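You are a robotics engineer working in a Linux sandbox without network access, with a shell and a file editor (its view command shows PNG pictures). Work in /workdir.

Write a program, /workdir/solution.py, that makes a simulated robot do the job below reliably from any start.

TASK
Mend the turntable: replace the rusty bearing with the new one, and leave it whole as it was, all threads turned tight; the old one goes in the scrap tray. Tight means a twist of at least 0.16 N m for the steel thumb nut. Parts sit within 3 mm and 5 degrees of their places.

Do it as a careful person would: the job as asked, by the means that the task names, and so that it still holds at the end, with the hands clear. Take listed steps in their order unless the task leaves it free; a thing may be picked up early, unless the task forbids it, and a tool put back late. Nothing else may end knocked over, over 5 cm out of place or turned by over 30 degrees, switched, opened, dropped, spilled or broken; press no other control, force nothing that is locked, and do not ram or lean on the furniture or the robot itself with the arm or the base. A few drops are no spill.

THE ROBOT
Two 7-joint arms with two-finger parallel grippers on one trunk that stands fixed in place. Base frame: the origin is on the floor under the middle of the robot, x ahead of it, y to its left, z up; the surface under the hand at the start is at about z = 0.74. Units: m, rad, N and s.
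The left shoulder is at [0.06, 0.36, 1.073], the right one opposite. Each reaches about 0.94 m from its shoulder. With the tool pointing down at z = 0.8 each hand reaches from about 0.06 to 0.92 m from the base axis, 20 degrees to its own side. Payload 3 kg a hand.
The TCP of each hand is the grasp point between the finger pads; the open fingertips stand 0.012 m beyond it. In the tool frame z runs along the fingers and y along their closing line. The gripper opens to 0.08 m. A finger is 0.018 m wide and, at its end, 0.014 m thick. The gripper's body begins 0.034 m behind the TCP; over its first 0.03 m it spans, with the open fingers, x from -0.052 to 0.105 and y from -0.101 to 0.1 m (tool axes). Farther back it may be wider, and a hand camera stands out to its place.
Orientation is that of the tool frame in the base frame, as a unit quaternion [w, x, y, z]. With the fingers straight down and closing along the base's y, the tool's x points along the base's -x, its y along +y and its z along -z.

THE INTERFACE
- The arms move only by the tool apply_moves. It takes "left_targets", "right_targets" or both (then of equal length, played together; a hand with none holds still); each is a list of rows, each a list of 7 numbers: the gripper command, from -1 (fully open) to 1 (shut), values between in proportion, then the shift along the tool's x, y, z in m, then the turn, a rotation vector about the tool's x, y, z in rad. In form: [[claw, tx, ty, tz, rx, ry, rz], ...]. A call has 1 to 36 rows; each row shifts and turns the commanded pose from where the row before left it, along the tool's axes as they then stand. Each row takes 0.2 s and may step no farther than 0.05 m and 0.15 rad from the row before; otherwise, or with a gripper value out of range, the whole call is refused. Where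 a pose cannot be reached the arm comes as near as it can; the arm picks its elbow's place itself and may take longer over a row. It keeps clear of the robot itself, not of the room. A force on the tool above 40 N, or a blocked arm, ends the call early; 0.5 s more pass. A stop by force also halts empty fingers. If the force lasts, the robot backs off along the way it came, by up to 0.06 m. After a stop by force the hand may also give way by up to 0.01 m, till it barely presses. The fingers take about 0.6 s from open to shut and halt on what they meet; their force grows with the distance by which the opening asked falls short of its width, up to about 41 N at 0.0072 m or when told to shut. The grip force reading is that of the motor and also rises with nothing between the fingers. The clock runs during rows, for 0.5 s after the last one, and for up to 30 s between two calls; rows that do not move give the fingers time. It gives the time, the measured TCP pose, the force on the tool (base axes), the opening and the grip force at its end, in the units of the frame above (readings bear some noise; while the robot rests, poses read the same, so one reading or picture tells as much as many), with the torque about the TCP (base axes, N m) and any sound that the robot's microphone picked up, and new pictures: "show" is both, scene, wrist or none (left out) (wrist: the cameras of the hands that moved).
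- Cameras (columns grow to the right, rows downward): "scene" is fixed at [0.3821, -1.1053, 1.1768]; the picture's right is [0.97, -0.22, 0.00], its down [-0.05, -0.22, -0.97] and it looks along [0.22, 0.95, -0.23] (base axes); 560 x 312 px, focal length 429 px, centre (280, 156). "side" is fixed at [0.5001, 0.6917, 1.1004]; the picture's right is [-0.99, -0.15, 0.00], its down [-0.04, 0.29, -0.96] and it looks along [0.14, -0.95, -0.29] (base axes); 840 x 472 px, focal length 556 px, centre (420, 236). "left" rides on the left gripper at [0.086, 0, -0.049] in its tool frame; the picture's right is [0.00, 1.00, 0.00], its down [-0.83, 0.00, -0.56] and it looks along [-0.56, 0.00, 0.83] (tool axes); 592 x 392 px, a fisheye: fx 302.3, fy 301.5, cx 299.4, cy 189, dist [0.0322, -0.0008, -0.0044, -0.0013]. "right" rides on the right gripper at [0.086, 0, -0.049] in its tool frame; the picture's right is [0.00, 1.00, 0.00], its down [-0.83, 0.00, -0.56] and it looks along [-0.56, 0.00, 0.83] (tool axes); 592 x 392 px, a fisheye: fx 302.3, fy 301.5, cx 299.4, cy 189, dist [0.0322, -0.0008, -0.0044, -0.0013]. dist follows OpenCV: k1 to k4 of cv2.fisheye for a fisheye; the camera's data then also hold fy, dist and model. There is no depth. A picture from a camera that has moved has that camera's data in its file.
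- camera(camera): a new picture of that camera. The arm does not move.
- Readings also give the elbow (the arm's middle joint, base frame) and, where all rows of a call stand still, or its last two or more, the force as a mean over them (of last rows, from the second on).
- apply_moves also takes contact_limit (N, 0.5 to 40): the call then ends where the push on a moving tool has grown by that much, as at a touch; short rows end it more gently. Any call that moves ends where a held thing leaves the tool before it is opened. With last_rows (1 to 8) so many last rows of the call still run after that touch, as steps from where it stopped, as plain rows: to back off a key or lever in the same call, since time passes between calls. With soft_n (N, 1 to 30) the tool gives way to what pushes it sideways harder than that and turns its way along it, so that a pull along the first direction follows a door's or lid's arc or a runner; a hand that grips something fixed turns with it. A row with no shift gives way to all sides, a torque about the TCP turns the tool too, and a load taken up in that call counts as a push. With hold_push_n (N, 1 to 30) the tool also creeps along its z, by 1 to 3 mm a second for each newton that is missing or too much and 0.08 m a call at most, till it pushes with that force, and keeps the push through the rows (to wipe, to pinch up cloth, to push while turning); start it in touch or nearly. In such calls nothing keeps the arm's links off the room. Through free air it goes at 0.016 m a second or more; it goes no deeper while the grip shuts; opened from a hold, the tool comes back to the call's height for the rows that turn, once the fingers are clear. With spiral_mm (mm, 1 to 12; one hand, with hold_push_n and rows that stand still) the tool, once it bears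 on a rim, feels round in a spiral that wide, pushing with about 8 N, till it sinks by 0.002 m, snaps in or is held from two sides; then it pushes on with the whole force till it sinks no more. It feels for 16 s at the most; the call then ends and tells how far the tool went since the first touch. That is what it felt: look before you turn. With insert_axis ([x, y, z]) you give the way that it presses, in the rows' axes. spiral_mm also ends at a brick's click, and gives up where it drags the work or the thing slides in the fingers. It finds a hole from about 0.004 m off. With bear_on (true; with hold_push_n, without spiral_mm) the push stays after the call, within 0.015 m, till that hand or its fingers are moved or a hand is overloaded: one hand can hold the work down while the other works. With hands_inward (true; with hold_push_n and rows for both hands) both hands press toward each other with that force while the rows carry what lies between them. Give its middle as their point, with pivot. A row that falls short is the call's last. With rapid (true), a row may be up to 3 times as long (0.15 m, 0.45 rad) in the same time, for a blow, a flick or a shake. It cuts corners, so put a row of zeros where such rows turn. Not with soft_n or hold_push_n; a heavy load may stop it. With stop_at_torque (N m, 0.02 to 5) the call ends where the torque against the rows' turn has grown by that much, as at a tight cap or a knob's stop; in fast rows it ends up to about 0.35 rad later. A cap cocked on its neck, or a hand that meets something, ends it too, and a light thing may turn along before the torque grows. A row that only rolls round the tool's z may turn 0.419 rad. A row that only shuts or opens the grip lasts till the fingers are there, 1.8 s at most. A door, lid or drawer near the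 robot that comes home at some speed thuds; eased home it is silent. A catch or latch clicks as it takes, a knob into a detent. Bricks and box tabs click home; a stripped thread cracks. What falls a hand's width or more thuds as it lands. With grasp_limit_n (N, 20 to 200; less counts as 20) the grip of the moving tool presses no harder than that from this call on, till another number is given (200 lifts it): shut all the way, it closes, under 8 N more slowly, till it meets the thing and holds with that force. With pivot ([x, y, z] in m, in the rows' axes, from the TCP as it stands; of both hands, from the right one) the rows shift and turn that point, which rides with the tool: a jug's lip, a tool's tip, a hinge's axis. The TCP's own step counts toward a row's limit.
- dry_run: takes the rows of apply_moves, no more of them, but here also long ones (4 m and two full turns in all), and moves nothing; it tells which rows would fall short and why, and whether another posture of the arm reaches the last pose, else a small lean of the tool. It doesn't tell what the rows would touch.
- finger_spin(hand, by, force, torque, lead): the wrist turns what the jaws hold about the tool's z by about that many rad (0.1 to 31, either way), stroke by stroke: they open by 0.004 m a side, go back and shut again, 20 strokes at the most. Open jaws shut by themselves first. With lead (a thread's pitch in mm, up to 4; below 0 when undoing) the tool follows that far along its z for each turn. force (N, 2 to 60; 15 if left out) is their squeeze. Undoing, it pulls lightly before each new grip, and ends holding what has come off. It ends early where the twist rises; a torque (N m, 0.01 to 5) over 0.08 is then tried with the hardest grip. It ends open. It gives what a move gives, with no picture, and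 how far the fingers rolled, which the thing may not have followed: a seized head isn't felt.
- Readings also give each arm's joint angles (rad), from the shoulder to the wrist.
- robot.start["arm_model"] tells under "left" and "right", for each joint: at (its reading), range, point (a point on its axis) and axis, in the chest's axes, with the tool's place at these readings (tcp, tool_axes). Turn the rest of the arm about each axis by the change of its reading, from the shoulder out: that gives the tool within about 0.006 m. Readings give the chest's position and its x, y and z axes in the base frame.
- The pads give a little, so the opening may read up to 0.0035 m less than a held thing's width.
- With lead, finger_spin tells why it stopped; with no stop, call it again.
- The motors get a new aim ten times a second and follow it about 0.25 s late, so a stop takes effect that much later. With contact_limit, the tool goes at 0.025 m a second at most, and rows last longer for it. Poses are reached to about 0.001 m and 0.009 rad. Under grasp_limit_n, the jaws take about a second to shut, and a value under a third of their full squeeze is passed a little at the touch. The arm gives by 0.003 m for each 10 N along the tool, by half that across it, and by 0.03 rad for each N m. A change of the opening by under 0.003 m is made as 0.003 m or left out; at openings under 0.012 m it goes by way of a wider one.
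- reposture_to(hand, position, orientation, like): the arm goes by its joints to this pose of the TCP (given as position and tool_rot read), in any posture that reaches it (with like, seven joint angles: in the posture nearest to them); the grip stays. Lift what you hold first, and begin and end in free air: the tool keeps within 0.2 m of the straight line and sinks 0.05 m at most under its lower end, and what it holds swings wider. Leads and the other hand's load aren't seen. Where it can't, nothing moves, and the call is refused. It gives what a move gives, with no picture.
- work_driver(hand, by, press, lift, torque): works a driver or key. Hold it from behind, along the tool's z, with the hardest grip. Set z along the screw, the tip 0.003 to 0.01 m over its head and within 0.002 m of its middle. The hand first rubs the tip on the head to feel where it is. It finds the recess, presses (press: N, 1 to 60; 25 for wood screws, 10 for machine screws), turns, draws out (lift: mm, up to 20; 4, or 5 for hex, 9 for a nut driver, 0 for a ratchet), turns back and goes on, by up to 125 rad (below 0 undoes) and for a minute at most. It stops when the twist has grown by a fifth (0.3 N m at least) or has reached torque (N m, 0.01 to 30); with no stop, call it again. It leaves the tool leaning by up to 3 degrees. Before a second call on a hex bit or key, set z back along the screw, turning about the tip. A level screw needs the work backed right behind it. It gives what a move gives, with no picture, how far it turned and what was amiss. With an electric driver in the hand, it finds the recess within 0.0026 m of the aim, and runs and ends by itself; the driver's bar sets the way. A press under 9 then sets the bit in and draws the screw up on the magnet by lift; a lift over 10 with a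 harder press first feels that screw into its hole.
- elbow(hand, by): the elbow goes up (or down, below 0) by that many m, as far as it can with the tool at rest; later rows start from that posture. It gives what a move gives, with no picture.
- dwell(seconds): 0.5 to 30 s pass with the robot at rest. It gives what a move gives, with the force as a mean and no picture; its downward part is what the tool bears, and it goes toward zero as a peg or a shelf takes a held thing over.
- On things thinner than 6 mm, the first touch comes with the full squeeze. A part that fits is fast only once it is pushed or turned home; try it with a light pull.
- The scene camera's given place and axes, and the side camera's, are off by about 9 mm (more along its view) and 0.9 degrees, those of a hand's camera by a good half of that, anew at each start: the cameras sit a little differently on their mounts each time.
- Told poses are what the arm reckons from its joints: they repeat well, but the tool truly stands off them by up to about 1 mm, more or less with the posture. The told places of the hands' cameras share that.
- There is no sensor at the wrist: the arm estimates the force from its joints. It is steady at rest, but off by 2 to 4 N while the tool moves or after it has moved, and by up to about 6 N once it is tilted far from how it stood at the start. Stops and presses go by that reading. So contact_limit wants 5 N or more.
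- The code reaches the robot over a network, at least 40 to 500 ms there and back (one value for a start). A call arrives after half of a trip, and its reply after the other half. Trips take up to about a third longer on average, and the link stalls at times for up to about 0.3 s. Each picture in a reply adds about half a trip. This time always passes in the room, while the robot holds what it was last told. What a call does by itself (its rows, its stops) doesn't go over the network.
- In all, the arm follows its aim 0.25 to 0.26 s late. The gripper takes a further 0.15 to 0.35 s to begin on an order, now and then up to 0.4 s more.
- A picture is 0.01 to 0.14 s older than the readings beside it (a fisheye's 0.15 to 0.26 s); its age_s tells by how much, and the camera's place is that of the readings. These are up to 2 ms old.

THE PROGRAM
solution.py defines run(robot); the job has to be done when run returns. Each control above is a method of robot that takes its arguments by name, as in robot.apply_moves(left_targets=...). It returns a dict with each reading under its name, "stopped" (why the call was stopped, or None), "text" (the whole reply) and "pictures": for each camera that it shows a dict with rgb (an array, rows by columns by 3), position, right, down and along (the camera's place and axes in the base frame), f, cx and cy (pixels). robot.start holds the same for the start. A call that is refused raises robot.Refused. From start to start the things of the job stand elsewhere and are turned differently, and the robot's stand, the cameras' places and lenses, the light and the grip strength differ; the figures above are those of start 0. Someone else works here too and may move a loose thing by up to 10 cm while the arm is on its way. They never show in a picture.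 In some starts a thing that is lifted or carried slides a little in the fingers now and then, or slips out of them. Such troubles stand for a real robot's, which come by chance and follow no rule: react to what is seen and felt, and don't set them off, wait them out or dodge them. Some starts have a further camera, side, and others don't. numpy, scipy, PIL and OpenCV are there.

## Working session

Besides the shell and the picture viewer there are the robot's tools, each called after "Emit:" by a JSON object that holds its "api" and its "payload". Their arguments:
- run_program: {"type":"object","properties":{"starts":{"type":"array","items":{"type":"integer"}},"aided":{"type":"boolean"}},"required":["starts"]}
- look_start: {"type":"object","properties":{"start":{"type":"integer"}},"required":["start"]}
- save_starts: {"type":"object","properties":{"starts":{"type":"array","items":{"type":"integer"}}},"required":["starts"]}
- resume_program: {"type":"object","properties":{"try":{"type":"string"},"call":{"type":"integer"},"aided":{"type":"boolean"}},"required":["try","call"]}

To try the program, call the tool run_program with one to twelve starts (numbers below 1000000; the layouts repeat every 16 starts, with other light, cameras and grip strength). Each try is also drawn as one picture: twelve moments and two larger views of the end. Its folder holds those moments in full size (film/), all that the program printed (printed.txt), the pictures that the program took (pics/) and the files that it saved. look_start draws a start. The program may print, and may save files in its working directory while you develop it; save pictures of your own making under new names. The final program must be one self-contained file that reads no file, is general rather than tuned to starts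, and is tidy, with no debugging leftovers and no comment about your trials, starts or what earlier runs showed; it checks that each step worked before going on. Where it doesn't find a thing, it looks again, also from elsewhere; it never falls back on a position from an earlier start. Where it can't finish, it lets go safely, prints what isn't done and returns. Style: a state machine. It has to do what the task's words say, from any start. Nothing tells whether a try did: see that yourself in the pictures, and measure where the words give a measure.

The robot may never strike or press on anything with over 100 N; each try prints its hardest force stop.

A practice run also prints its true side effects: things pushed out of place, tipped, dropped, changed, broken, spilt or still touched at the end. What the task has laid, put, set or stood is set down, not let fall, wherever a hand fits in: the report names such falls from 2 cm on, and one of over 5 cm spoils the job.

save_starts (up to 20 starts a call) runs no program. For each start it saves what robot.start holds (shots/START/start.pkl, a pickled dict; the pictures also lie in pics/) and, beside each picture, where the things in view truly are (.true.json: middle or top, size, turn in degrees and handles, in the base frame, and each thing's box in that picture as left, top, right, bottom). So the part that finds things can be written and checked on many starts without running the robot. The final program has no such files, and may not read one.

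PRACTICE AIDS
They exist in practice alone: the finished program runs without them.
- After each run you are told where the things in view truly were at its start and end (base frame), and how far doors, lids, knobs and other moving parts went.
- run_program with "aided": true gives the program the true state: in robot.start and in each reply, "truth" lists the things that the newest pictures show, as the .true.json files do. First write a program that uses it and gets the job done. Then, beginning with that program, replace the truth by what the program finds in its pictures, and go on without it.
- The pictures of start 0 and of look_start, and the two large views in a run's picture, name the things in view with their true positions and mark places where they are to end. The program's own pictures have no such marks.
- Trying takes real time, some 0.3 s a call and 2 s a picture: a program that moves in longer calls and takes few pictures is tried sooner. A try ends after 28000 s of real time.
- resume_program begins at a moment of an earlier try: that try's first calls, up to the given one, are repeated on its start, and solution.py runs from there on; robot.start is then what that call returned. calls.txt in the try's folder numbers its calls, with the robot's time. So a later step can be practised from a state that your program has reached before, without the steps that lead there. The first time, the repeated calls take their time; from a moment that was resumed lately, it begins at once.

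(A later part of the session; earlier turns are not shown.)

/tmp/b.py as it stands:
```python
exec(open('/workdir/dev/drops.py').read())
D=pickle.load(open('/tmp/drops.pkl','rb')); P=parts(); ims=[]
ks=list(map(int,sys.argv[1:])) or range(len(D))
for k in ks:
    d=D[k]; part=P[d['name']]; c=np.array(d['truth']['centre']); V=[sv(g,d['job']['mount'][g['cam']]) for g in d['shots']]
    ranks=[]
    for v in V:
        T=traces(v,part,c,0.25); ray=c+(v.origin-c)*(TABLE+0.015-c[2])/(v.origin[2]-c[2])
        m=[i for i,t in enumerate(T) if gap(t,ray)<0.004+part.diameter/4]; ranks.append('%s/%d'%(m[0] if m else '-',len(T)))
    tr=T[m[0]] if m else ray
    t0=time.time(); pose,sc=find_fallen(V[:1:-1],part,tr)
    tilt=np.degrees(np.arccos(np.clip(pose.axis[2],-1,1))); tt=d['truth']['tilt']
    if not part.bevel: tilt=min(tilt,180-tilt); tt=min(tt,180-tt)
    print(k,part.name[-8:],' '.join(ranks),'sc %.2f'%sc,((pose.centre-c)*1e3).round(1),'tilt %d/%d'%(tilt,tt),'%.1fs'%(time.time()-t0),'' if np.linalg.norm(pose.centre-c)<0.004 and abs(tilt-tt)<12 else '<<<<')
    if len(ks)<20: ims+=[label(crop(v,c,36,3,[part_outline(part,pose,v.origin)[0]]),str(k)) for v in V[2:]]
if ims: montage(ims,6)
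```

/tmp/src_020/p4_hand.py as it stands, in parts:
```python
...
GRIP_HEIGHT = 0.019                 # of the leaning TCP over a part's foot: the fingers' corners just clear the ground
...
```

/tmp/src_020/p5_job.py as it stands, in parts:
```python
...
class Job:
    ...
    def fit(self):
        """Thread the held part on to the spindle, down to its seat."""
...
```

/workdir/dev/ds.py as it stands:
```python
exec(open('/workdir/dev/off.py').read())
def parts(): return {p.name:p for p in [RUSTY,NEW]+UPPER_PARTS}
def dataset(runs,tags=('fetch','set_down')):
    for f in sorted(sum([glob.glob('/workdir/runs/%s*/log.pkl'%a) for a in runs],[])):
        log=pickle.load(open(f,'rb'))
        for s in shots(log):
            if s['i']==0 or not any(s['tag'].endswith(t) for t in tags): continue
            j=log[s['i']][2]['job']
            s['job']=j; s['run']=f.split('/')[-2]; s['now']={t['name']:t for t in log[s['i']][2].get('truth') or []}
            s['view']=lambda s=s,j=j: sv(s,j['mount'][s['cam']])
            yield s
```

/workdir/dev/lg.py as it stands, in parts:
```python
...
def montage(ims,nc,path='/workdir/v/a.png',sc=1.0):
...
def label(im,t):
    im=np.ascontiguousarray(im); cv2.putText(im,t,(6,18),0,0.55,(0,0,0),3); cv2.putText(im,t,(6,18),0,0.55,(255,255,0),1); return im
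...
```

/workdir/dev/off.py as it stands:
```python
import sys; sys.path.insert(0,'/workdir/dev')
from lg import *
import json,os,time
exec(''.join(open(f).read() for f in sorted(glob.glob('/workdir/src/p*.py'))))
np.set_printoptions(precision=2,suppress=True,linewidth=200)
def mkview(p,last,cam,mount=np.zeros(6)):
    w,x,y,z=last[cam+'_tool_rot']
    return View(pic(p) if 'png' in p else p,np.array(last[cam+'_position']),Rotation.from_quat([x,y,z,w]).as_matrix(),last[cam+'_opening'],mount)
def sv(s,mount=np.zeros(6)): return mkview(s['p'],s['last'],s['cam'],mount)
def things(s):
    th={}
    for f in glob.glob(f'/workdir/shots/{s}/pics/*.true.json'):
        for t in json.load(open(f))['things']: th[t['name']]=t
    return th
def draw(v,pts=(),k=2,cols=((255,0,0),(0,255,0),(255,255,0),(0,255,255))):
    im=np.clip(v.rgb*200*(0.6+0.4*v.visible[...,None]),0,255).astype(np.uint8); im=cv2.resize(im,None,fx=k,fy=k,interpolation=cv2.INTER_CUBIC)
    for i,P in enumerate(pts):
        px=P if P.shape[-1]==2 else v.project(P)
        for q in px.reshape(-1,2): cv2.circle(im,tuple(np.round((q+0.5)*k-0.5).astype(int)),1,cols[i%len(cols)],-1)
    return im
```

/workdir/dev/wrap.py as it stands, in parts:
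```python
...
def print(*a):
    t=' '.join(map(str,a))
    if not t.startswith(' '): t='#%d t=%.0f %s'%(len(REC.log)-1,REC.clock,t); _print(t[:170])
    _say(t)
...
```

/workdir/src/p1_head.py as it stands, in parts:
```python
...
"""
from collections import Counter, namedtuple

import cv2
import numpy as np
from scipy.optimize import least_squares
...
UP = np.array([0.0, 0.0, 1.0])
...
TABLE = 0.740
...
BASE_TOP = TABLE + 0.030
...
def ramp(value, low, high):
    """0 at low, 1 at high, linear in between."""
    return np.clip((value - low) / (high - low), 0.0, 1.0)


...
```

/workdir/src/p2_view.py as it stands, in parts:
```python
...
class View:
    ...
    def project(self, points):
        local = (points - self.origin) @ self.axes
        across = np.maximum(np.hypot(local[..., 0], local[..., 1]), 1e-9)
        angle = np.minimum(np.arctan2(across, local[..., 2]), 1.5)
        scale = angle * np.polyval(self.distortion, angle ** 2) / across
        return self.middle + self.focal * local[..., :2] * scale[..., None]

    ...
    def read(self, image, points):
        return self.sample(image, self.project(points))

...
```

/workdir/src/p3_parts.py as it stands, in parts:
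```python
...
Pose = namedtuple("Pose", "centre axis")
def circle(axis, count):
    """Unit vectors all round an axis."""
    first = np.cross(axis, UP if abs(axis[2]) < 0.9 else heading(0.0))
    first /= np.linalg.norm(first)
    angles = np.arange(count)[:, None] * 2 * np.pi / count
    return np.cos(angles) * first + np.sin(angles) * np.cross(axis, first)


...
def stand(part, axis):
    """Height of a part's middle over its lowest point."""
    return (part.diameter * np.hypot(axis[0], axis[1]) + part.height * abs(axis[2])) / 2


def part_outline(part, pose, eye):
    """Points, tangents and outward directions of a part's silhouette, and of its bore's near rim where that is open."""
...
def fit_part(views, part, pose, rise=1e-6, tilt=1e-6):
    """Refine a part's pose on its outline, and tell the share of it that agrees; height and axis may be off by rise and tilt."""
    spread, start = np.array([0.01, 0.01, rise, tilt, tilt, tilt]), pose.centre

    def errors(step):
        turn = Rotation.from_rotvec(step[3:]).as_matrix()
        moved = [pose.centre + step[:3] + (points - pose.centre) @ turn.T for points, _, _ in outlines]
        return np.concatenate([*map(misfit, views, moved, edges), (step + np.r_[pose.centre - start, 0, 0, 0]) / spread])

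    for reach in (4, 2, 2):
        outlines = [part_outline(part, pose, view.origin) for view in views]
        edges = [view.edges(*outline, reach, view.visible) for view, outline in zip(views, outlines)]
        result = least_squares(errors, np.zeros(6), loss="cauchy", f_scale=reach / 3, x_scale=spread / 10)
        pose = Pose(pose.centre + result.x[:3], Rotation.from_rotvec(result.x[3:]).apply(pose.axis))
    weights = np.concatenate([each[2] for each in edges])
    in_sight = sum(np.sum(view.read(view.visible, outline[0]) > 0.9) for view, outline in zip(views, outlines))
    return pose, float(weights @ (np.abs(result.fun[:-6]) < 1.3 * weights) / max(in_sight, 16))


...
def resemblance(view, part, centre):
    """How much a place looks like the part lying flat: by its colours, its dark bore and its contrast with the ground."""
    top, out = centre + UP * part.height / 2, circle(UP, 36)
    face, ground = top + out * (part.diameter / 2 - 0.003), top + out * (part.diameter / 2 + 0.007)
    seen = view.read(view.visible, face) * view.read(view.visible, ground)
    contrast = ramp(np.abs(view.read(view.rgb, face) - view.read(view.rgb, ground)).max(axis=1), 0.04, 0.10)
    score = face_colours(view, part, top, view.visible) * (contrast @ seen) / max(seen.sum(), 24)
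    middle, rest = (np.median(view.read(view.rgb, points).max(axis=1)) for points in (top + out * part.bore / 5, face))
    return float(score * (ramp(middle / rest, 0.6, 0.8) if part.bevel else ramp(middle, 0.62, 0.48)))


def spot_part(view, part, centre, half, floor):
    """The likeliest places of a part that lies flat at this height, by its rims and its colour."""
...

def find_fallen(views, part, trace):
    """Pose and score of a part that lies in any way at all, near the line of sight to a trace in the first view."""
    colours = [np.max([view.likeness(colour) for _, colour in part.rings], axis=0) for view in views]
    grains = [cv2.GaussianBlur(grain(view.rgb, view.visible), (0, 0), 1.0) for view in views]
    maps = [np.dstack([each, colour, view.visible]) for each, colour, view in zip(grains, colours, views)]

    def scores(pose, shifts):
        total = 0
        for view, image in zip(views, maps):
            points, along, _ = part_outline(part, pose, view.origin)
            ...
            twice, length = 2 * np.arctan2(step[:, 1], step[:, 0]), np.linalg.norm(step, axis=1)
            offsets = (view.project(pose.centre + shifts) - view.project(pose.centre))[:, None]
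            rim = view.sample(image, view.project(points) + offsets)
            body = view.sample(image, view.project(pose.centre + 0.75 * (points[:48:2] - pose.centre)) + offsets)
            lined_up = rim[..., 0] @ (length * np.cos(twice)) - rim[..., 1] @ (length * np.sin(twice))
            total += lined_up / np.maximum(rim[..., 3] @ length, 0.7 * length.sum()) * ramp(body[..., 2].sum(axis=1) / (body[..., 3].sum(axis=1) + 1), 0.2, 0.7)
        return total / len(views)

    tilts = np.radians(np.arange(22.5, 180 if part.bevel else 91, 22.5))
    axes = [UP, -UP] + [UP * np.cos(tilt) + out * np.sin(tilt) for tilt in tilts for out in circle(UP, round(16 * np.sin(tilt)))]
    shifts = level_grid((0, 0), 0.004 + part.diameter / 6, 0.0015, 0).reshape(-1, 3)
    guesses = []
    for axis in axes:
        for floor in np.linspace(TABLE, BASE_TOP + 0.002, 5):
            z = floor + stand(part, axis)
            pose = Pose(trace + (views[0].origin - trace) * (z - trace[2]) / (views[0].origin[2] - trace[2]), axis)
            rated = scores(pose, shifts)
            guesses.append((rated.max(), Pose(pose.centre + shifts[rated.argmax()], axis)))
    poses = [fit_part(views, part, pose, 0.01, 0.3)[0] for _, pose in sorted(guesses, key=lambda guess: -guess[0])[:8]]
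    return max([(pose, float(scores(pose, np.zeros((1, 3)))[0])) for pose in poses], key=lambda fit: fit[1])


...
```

```bash
cd /workdir && python3 - <<'E'
def sub(p,pairs):
    s=open(p).read()
    for a,b in pairs:
        assert s.count(a)==1,(p,a,s.count(a))
        s=s.replace(a,b)
    open(p,'w').write(s)
sub('src/p1_head.py',[('from collections import Counter, namedtuple\n','from collections import Counter, namedtuple\nfrom contextlib import suppress\nfrom itertools import product\n')])
sub('src/p3_parts.py',[
('''    face, ground = top + out * (part.diameter / 2 - 0.003), top + out * (part.diameter / 2 + 0.007)
    seen = view.read(view.visible, face) * view.read(view.visible, ground)
    contrast = ramp(np.abs(view.read(view.rgb, face) - view.read(view.rgb, ground)).max(axis=1), 0.04, 0.10)
''','''    face, *ground = (top + out * (part.diameter / 2 + beyond) for beyond in (-0.003, 0.002, 0.007))
    seen = view.read(view.visible, face) * view.read(view.visible, ground[1])
    contrast = ramp(np.abs(view.read(view.rgb, face) - view.read(view.rgb, np.array(ground))).max(axis=(0, 2)), 0.03, 0.08)
'''),
('''def find_fallen(views, part, trace):
    """Pose and score of a part that lies in any way at all, near the line of sight to a trace in the first view."""''',
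'''def right_way_round(views, part, pose):
    """The pose with the axis pointing away from the end that shows a dark hole."""
    vote = 0.0
    for view in views:
        facing = (view.origin - pose.centre) @ pose.axis
        end = pose.centre + pose.axis * np.sign(facing) * part.height / 2
        middle, rim = (np.median(view.read(view.rgb, end + circle(pose.axis, 12) * radius).max(axis=1))
                       for radius in (part.bore / 6, (part.bore + part.diameter) / 4))
        vote += facing * (middle / (rim + 0.01) - 0.75)
    return pose if vote > 0 else Pose(pose.centre, -pose.axis)


def find_fallen(views, part, trace, highest):
    """Pose and score of a part that lies in any way, up to so high, near the line of sight to a trace in the first view."""'''),
('''    tilts = np.radians(np.arange(22.5, 180 if part.bevel else 91, 22.5))
    axes = [UP, -UP] + [UP * np.cos(tilt) + out * np.sin(tilt) for tilt in tilts for out in circle(UP, round(16 * np.sin(tilt)))]
''','''    tilts = np.radians(np.arange(22.5, 180 if part.bevel else 91, 22.5))
    axes = [UP] + [UP * np.cos(tilt) + out * np.sin(tilt) for tilt in tilts for out in circle(UP, round(16 * np.sin(tilt)))]
'''),
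('''    for axis in axes:
        for floor in np.linspace(TABLE, BASE_TOP + 0.002, 5):
            z = floor + stand(part, axis)
            pose = Pose(trace + (views[0].origin - trace) * (z - trace[2]) / (views[0].origin[2] - trace[2]), axis)
            rated = scores(pose, shifts)
            guesses.append((rated.max(), Pose(pose.centre + shifts[rated.argmax()], axis)))
    poses = [fit_part(views, part, pose, 0.01, 0.3)[0] for _, pose in sorted(guesses, key=lambda guess: -guess[0])[:8]]
    return max([(pose, float(scores(pose, np.zeros((1, 3)))[0])) for pose in poses], key=lambda fit: fit[1])
''','''    for axis, floor in product(axes, np.arange(TABLE, highest + 0.004, 0.008)):
        rise = floor + stand(part, axis) - trace[2]
        pose = Pose(trace + (views[0].origin - trace) * rise / (views[0].origin[2] - trace[2]), axis)
        rated = scores(pose, shifts)
        guesses.append((rated.max(), Pose(pose.centre + shifts[rated.argmax()], axis)))
    poses = [fit_part(views, part, pose, 0.01, 0.3)[0] for _, pose in sorted(guesses, key=lambda guess: -guess[0])[:12]]
    if part.bevel:
        poses = [fit_part(views, part, right_way_round(views, part, pose), 0.01, 0.3)[0] for pose in poses]
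    else:
        poses = [Pose(pose.centre, pose.axis * np.copysign(1, pose.axis[2])) for pose in poses]
    return max([(pose, float(scores(pose, np.zeros((1, 3)))[0])) for pose in poses], key=lambda fit: fit[1])
'''),
('''        result = least_squares(errors, np.zeros(6), loss="cauchy", f_scale=reach / 3, x_scale=spread / 10)
''','''        result = least_squares(errors, np.zeros(6), bounds=(-2 * spread, 2 * spread), loss="cauchy", f_scale=reach / 3, x_scale=spread / 10)
'''),
])
E
sed -i 's/find_fallen(V\[:1:-1\],part,tr)/find_fallen(V[:1:-1],part,tr,0.772 if c[2]<0.8 else 0.828)/' /tmp/b.py
(python3 /tmp/b.py 13 22 27 28 29 30 31 32 33 34 45 46 47 42 43 44 > /tmp/b.out &) ; cat > /tmp/c.py <<'E'
exec(open('/workdir/dev/ds.py').read())
P=parts(); R={}
for s in dataset(['020','016'],('fit/hover',)):
    j=s['job']
    if not j['held'] or j['held'] not in s['now'] or s['run']=='016_start9': continue
    part=P[j['held']]; v=s['view'](); tcp=np.array(s['last'][s['cam']+'_position']); t=np.array(s['now'][j['held']]['centre'])
    expected=tcp+UP*(part.height/2-GRIP_HEIGHT)
    fits=[fit_part([v],part,Pose(p,UP),0.001) for p in [expected,*spot_part(v,part,expected,0.008,expected[2]-part.height/2)]]
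    pose,share=max(fits,key=lambda f:f[1])
    R.setdefault(s['run'],[]).append((part.name,(pose.centre-t)*1e3,share))
A={}
for r,L in R.items():
    m=np.median([x[1] for x in L],axis=0)
    for n,d,sh in L: A.setdefault(n,[]).append((np.hypot(*(d-m)[:2]),d[2],sh))
for n,a in A.items(): a=np.array(a); print(n,len(a),'xy',np.sort(a[:,0])[-3:],'z',a[:,1].min().round(1),a[:,1].max().round(1),'share',np.sort(a[:,2])[:3])
E
python3 /tmp/c.py; sleep 10; cat /tmp/b.out
```

```text
new bearing 19 xy [1.04 1.1  1.34] z -2.3 1.6 share [0.58 0.59 0.62]
black index disc 15 xy [0.64 0.67 0.73] z -0.2 1.5 share [0.47 0.48 0.49]
brass sleeve 15 xy [0.57 0.62 0.66] z -0.5 2.5 share [0.61 0.63 0.64]
white platter 15 xy [0.63 0.7  0.7 ] z 0.3 2.6 share [0.71 0.78 0.8 ]
blue collar 15 xy [0.56 0.61 0.67] z -0.6 1.6 share [0.67 0.67 0.7 ]
steel thumb nut 14 xy [0.61 0.61 0.74] z -0.4 2.3 share [0.67 0.69 0.7 ]
red dust cap 14 xy [0.56 0.89 1.8 ] z -5.5 1.4 share [0.61 0.67 0.69]
```

```bash
cd /workdir && sleep 15; cat /tmp/b.out; cat > /tmp/c2.py <<'E'
exec(open('/workdir/dev/ds.py').read())
P=parts(); ims=[]
for s in dataset(['020'],('fit/hover',)):
    j=s['job']
    if j['held']!='red dust cap' or j['held'] not in s['now']: continue
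    part=P[j['held']]; v=s['view'](); tcp=np.array(s['last'][s['cam']+'_position']); t=np.array(s['now'][j['held']]['centre'])
    expected=tcp+UP*(part.height/2-GRIP_HEIGHT)
    fits=[fit_part([v],part,Pose(p,UP),0.001) for p in [expected,*spot_part(v,part,expected,0.008,expected[2]-part.height/2)]]
    pose,share=max(fits,key=lambda f:f[1]); print(s['run'],[(((p.centre-t)*1e3).round(1),round(h,2)) for p,h in fits])
    im=draw(v,[part_outline(part,pose,v.origin)[0]],3); x,y=np.round(v.project(t)*3).astype(int); ims.append(label(im[y-140:y+140,x-160:x+160],s['run']))
montage(ims,5)
E
python3 /tmp/c2.py
```

```text
13 e collar 0/2 0/2 -/3 -/3 1/3 sc 0.85 [-0.8  1.   2.3] tilt 1/0 2.0s 
22 s sleeve 0/2 -/1 0/1 0/1 0/1 sc 0.47 [ 1.8 -0.5 -1.4] tilt 80/12 1.2s <<<<
27 dust cap 0/6 0/5 0/5 0/4 0/5 sc 0.81 [-0.5  0.5  2.5] tilt 0/0 1.6s 
28 dust cap 0/6 0/6 0/5 0/6 0/5 sc 0.87 [0.1 0.7 1.4] tilt 1/0 1.5s 
29 dust cap 0/7 0/7 0/7 0/7 0/7 sc 0.66 [ 0.6 -0.   2.7] tilt 0/0 1.6s 
30 dust cap 0/9 0/7 0/7 0/6 0/6 sc 0.82 [ 0.1 -0.2  1.4] tilt 90/88 1.6s 
31 dust cap 0/6 0/6 0/3 0/6 0/7 sc 0.84 [0.5 1.6 1.4] tilt 88/90 1.5s 
32 dust cap 0/4 0/4 0/1 0/4 0/3 sc 0.85 [-0.5 -0.4  2.2] tilt 133/135 1.4s 
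33 dust cap -/3 0/4 0/3 0/4 0/4 sc 0.85 [-1.1 -0.6  2.4] tilt 131/135 1.5s 
34 dust cap -/9 0/8 0/4 0/7 0/8 sc 0.87 [-1.   1.1  2.1] tilt 179/180 1.4s 
45 humb nut 6/12 1/20 0/25 -/18 5/19 sc 0.35 [-7.3  1.4  1.7] tilt 12/62 1.3s <<<<
46 humb nut 0/10 0/15 0/14 0/12 0/18 sc 0.71 [-1.4 -0.9  0.5] tilt 2/0 1.2s 
47 humb nut 0/13 0/16 0/18 1/21 0/20 sc 0.63 [-1.1  1.5  1.4] tilt 13/0 1.2s <<<<
42 humb nut 0/24 0/24 0/19 0/22 0/24 sc 0.64 [-0.3 -1.   1.8] tilt 2/0 1.2s 
43 humb nut 0/10 0/21 2/18 0/21 0/16 sc 0.60 [-0.5  0.5  2.2] tilt 2/0 1.3s 
44 humb nut 1/21 0/22 0/21 0/21 0/18 sc 0.60 [-0.3  0.6  2. ] tilt 1/0 1.2s 
020_start102 [(array([-1. ,  0.3,  0.7]), 0.69), (array([-1. ,  0.3,  0.8]), 0.69)]
020_start103 [(array([0. , 0.1, 0.4]), 0.74), (array([0. , 0.1, 0.4]), 0.77)]
020_start106 [(array([-1.6,  0.7, -0.2]), 0.72), (array([-1.5,  0.6, -0.1]), 0.69)]
020_start108 [(array([-1.8, -2.7, -5.5]), 0.61), (array([-0.2, -2.2,  0.1]), 0.54)]
020_start109 [(array([0.1, 0.2, 0.5]), 0.73), (array([0.1, 0.1, 0.6]), 0.66), (array([-0.4, -1.9, -0.5]), 0.3)]
020_start110 [(array([-0.7,  0. ,  0.1]), 0.73), (array([-0.8,  0.1, -0.1]), 0.67)]
020_start111 [(array([-0.7,  0.4,  0.4]), 0.72), (array([-0.7,  0.4,  0.5]), 0.54), (array([ 0.9, -1.4,  0.6]), 0.25)]
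020_start97 [(array([0.3, 0.8, 1.1]), 0.73), (array([0.3, 0.8, 1.1]), 0.79)]
020_start99 [(array([-0.9, -1. ,  1.2]), 0.8), (array([-0.9, -1. ,  1.4]), 0.83), (array([5.1, 3. , 0.4]), 0.34)]
```

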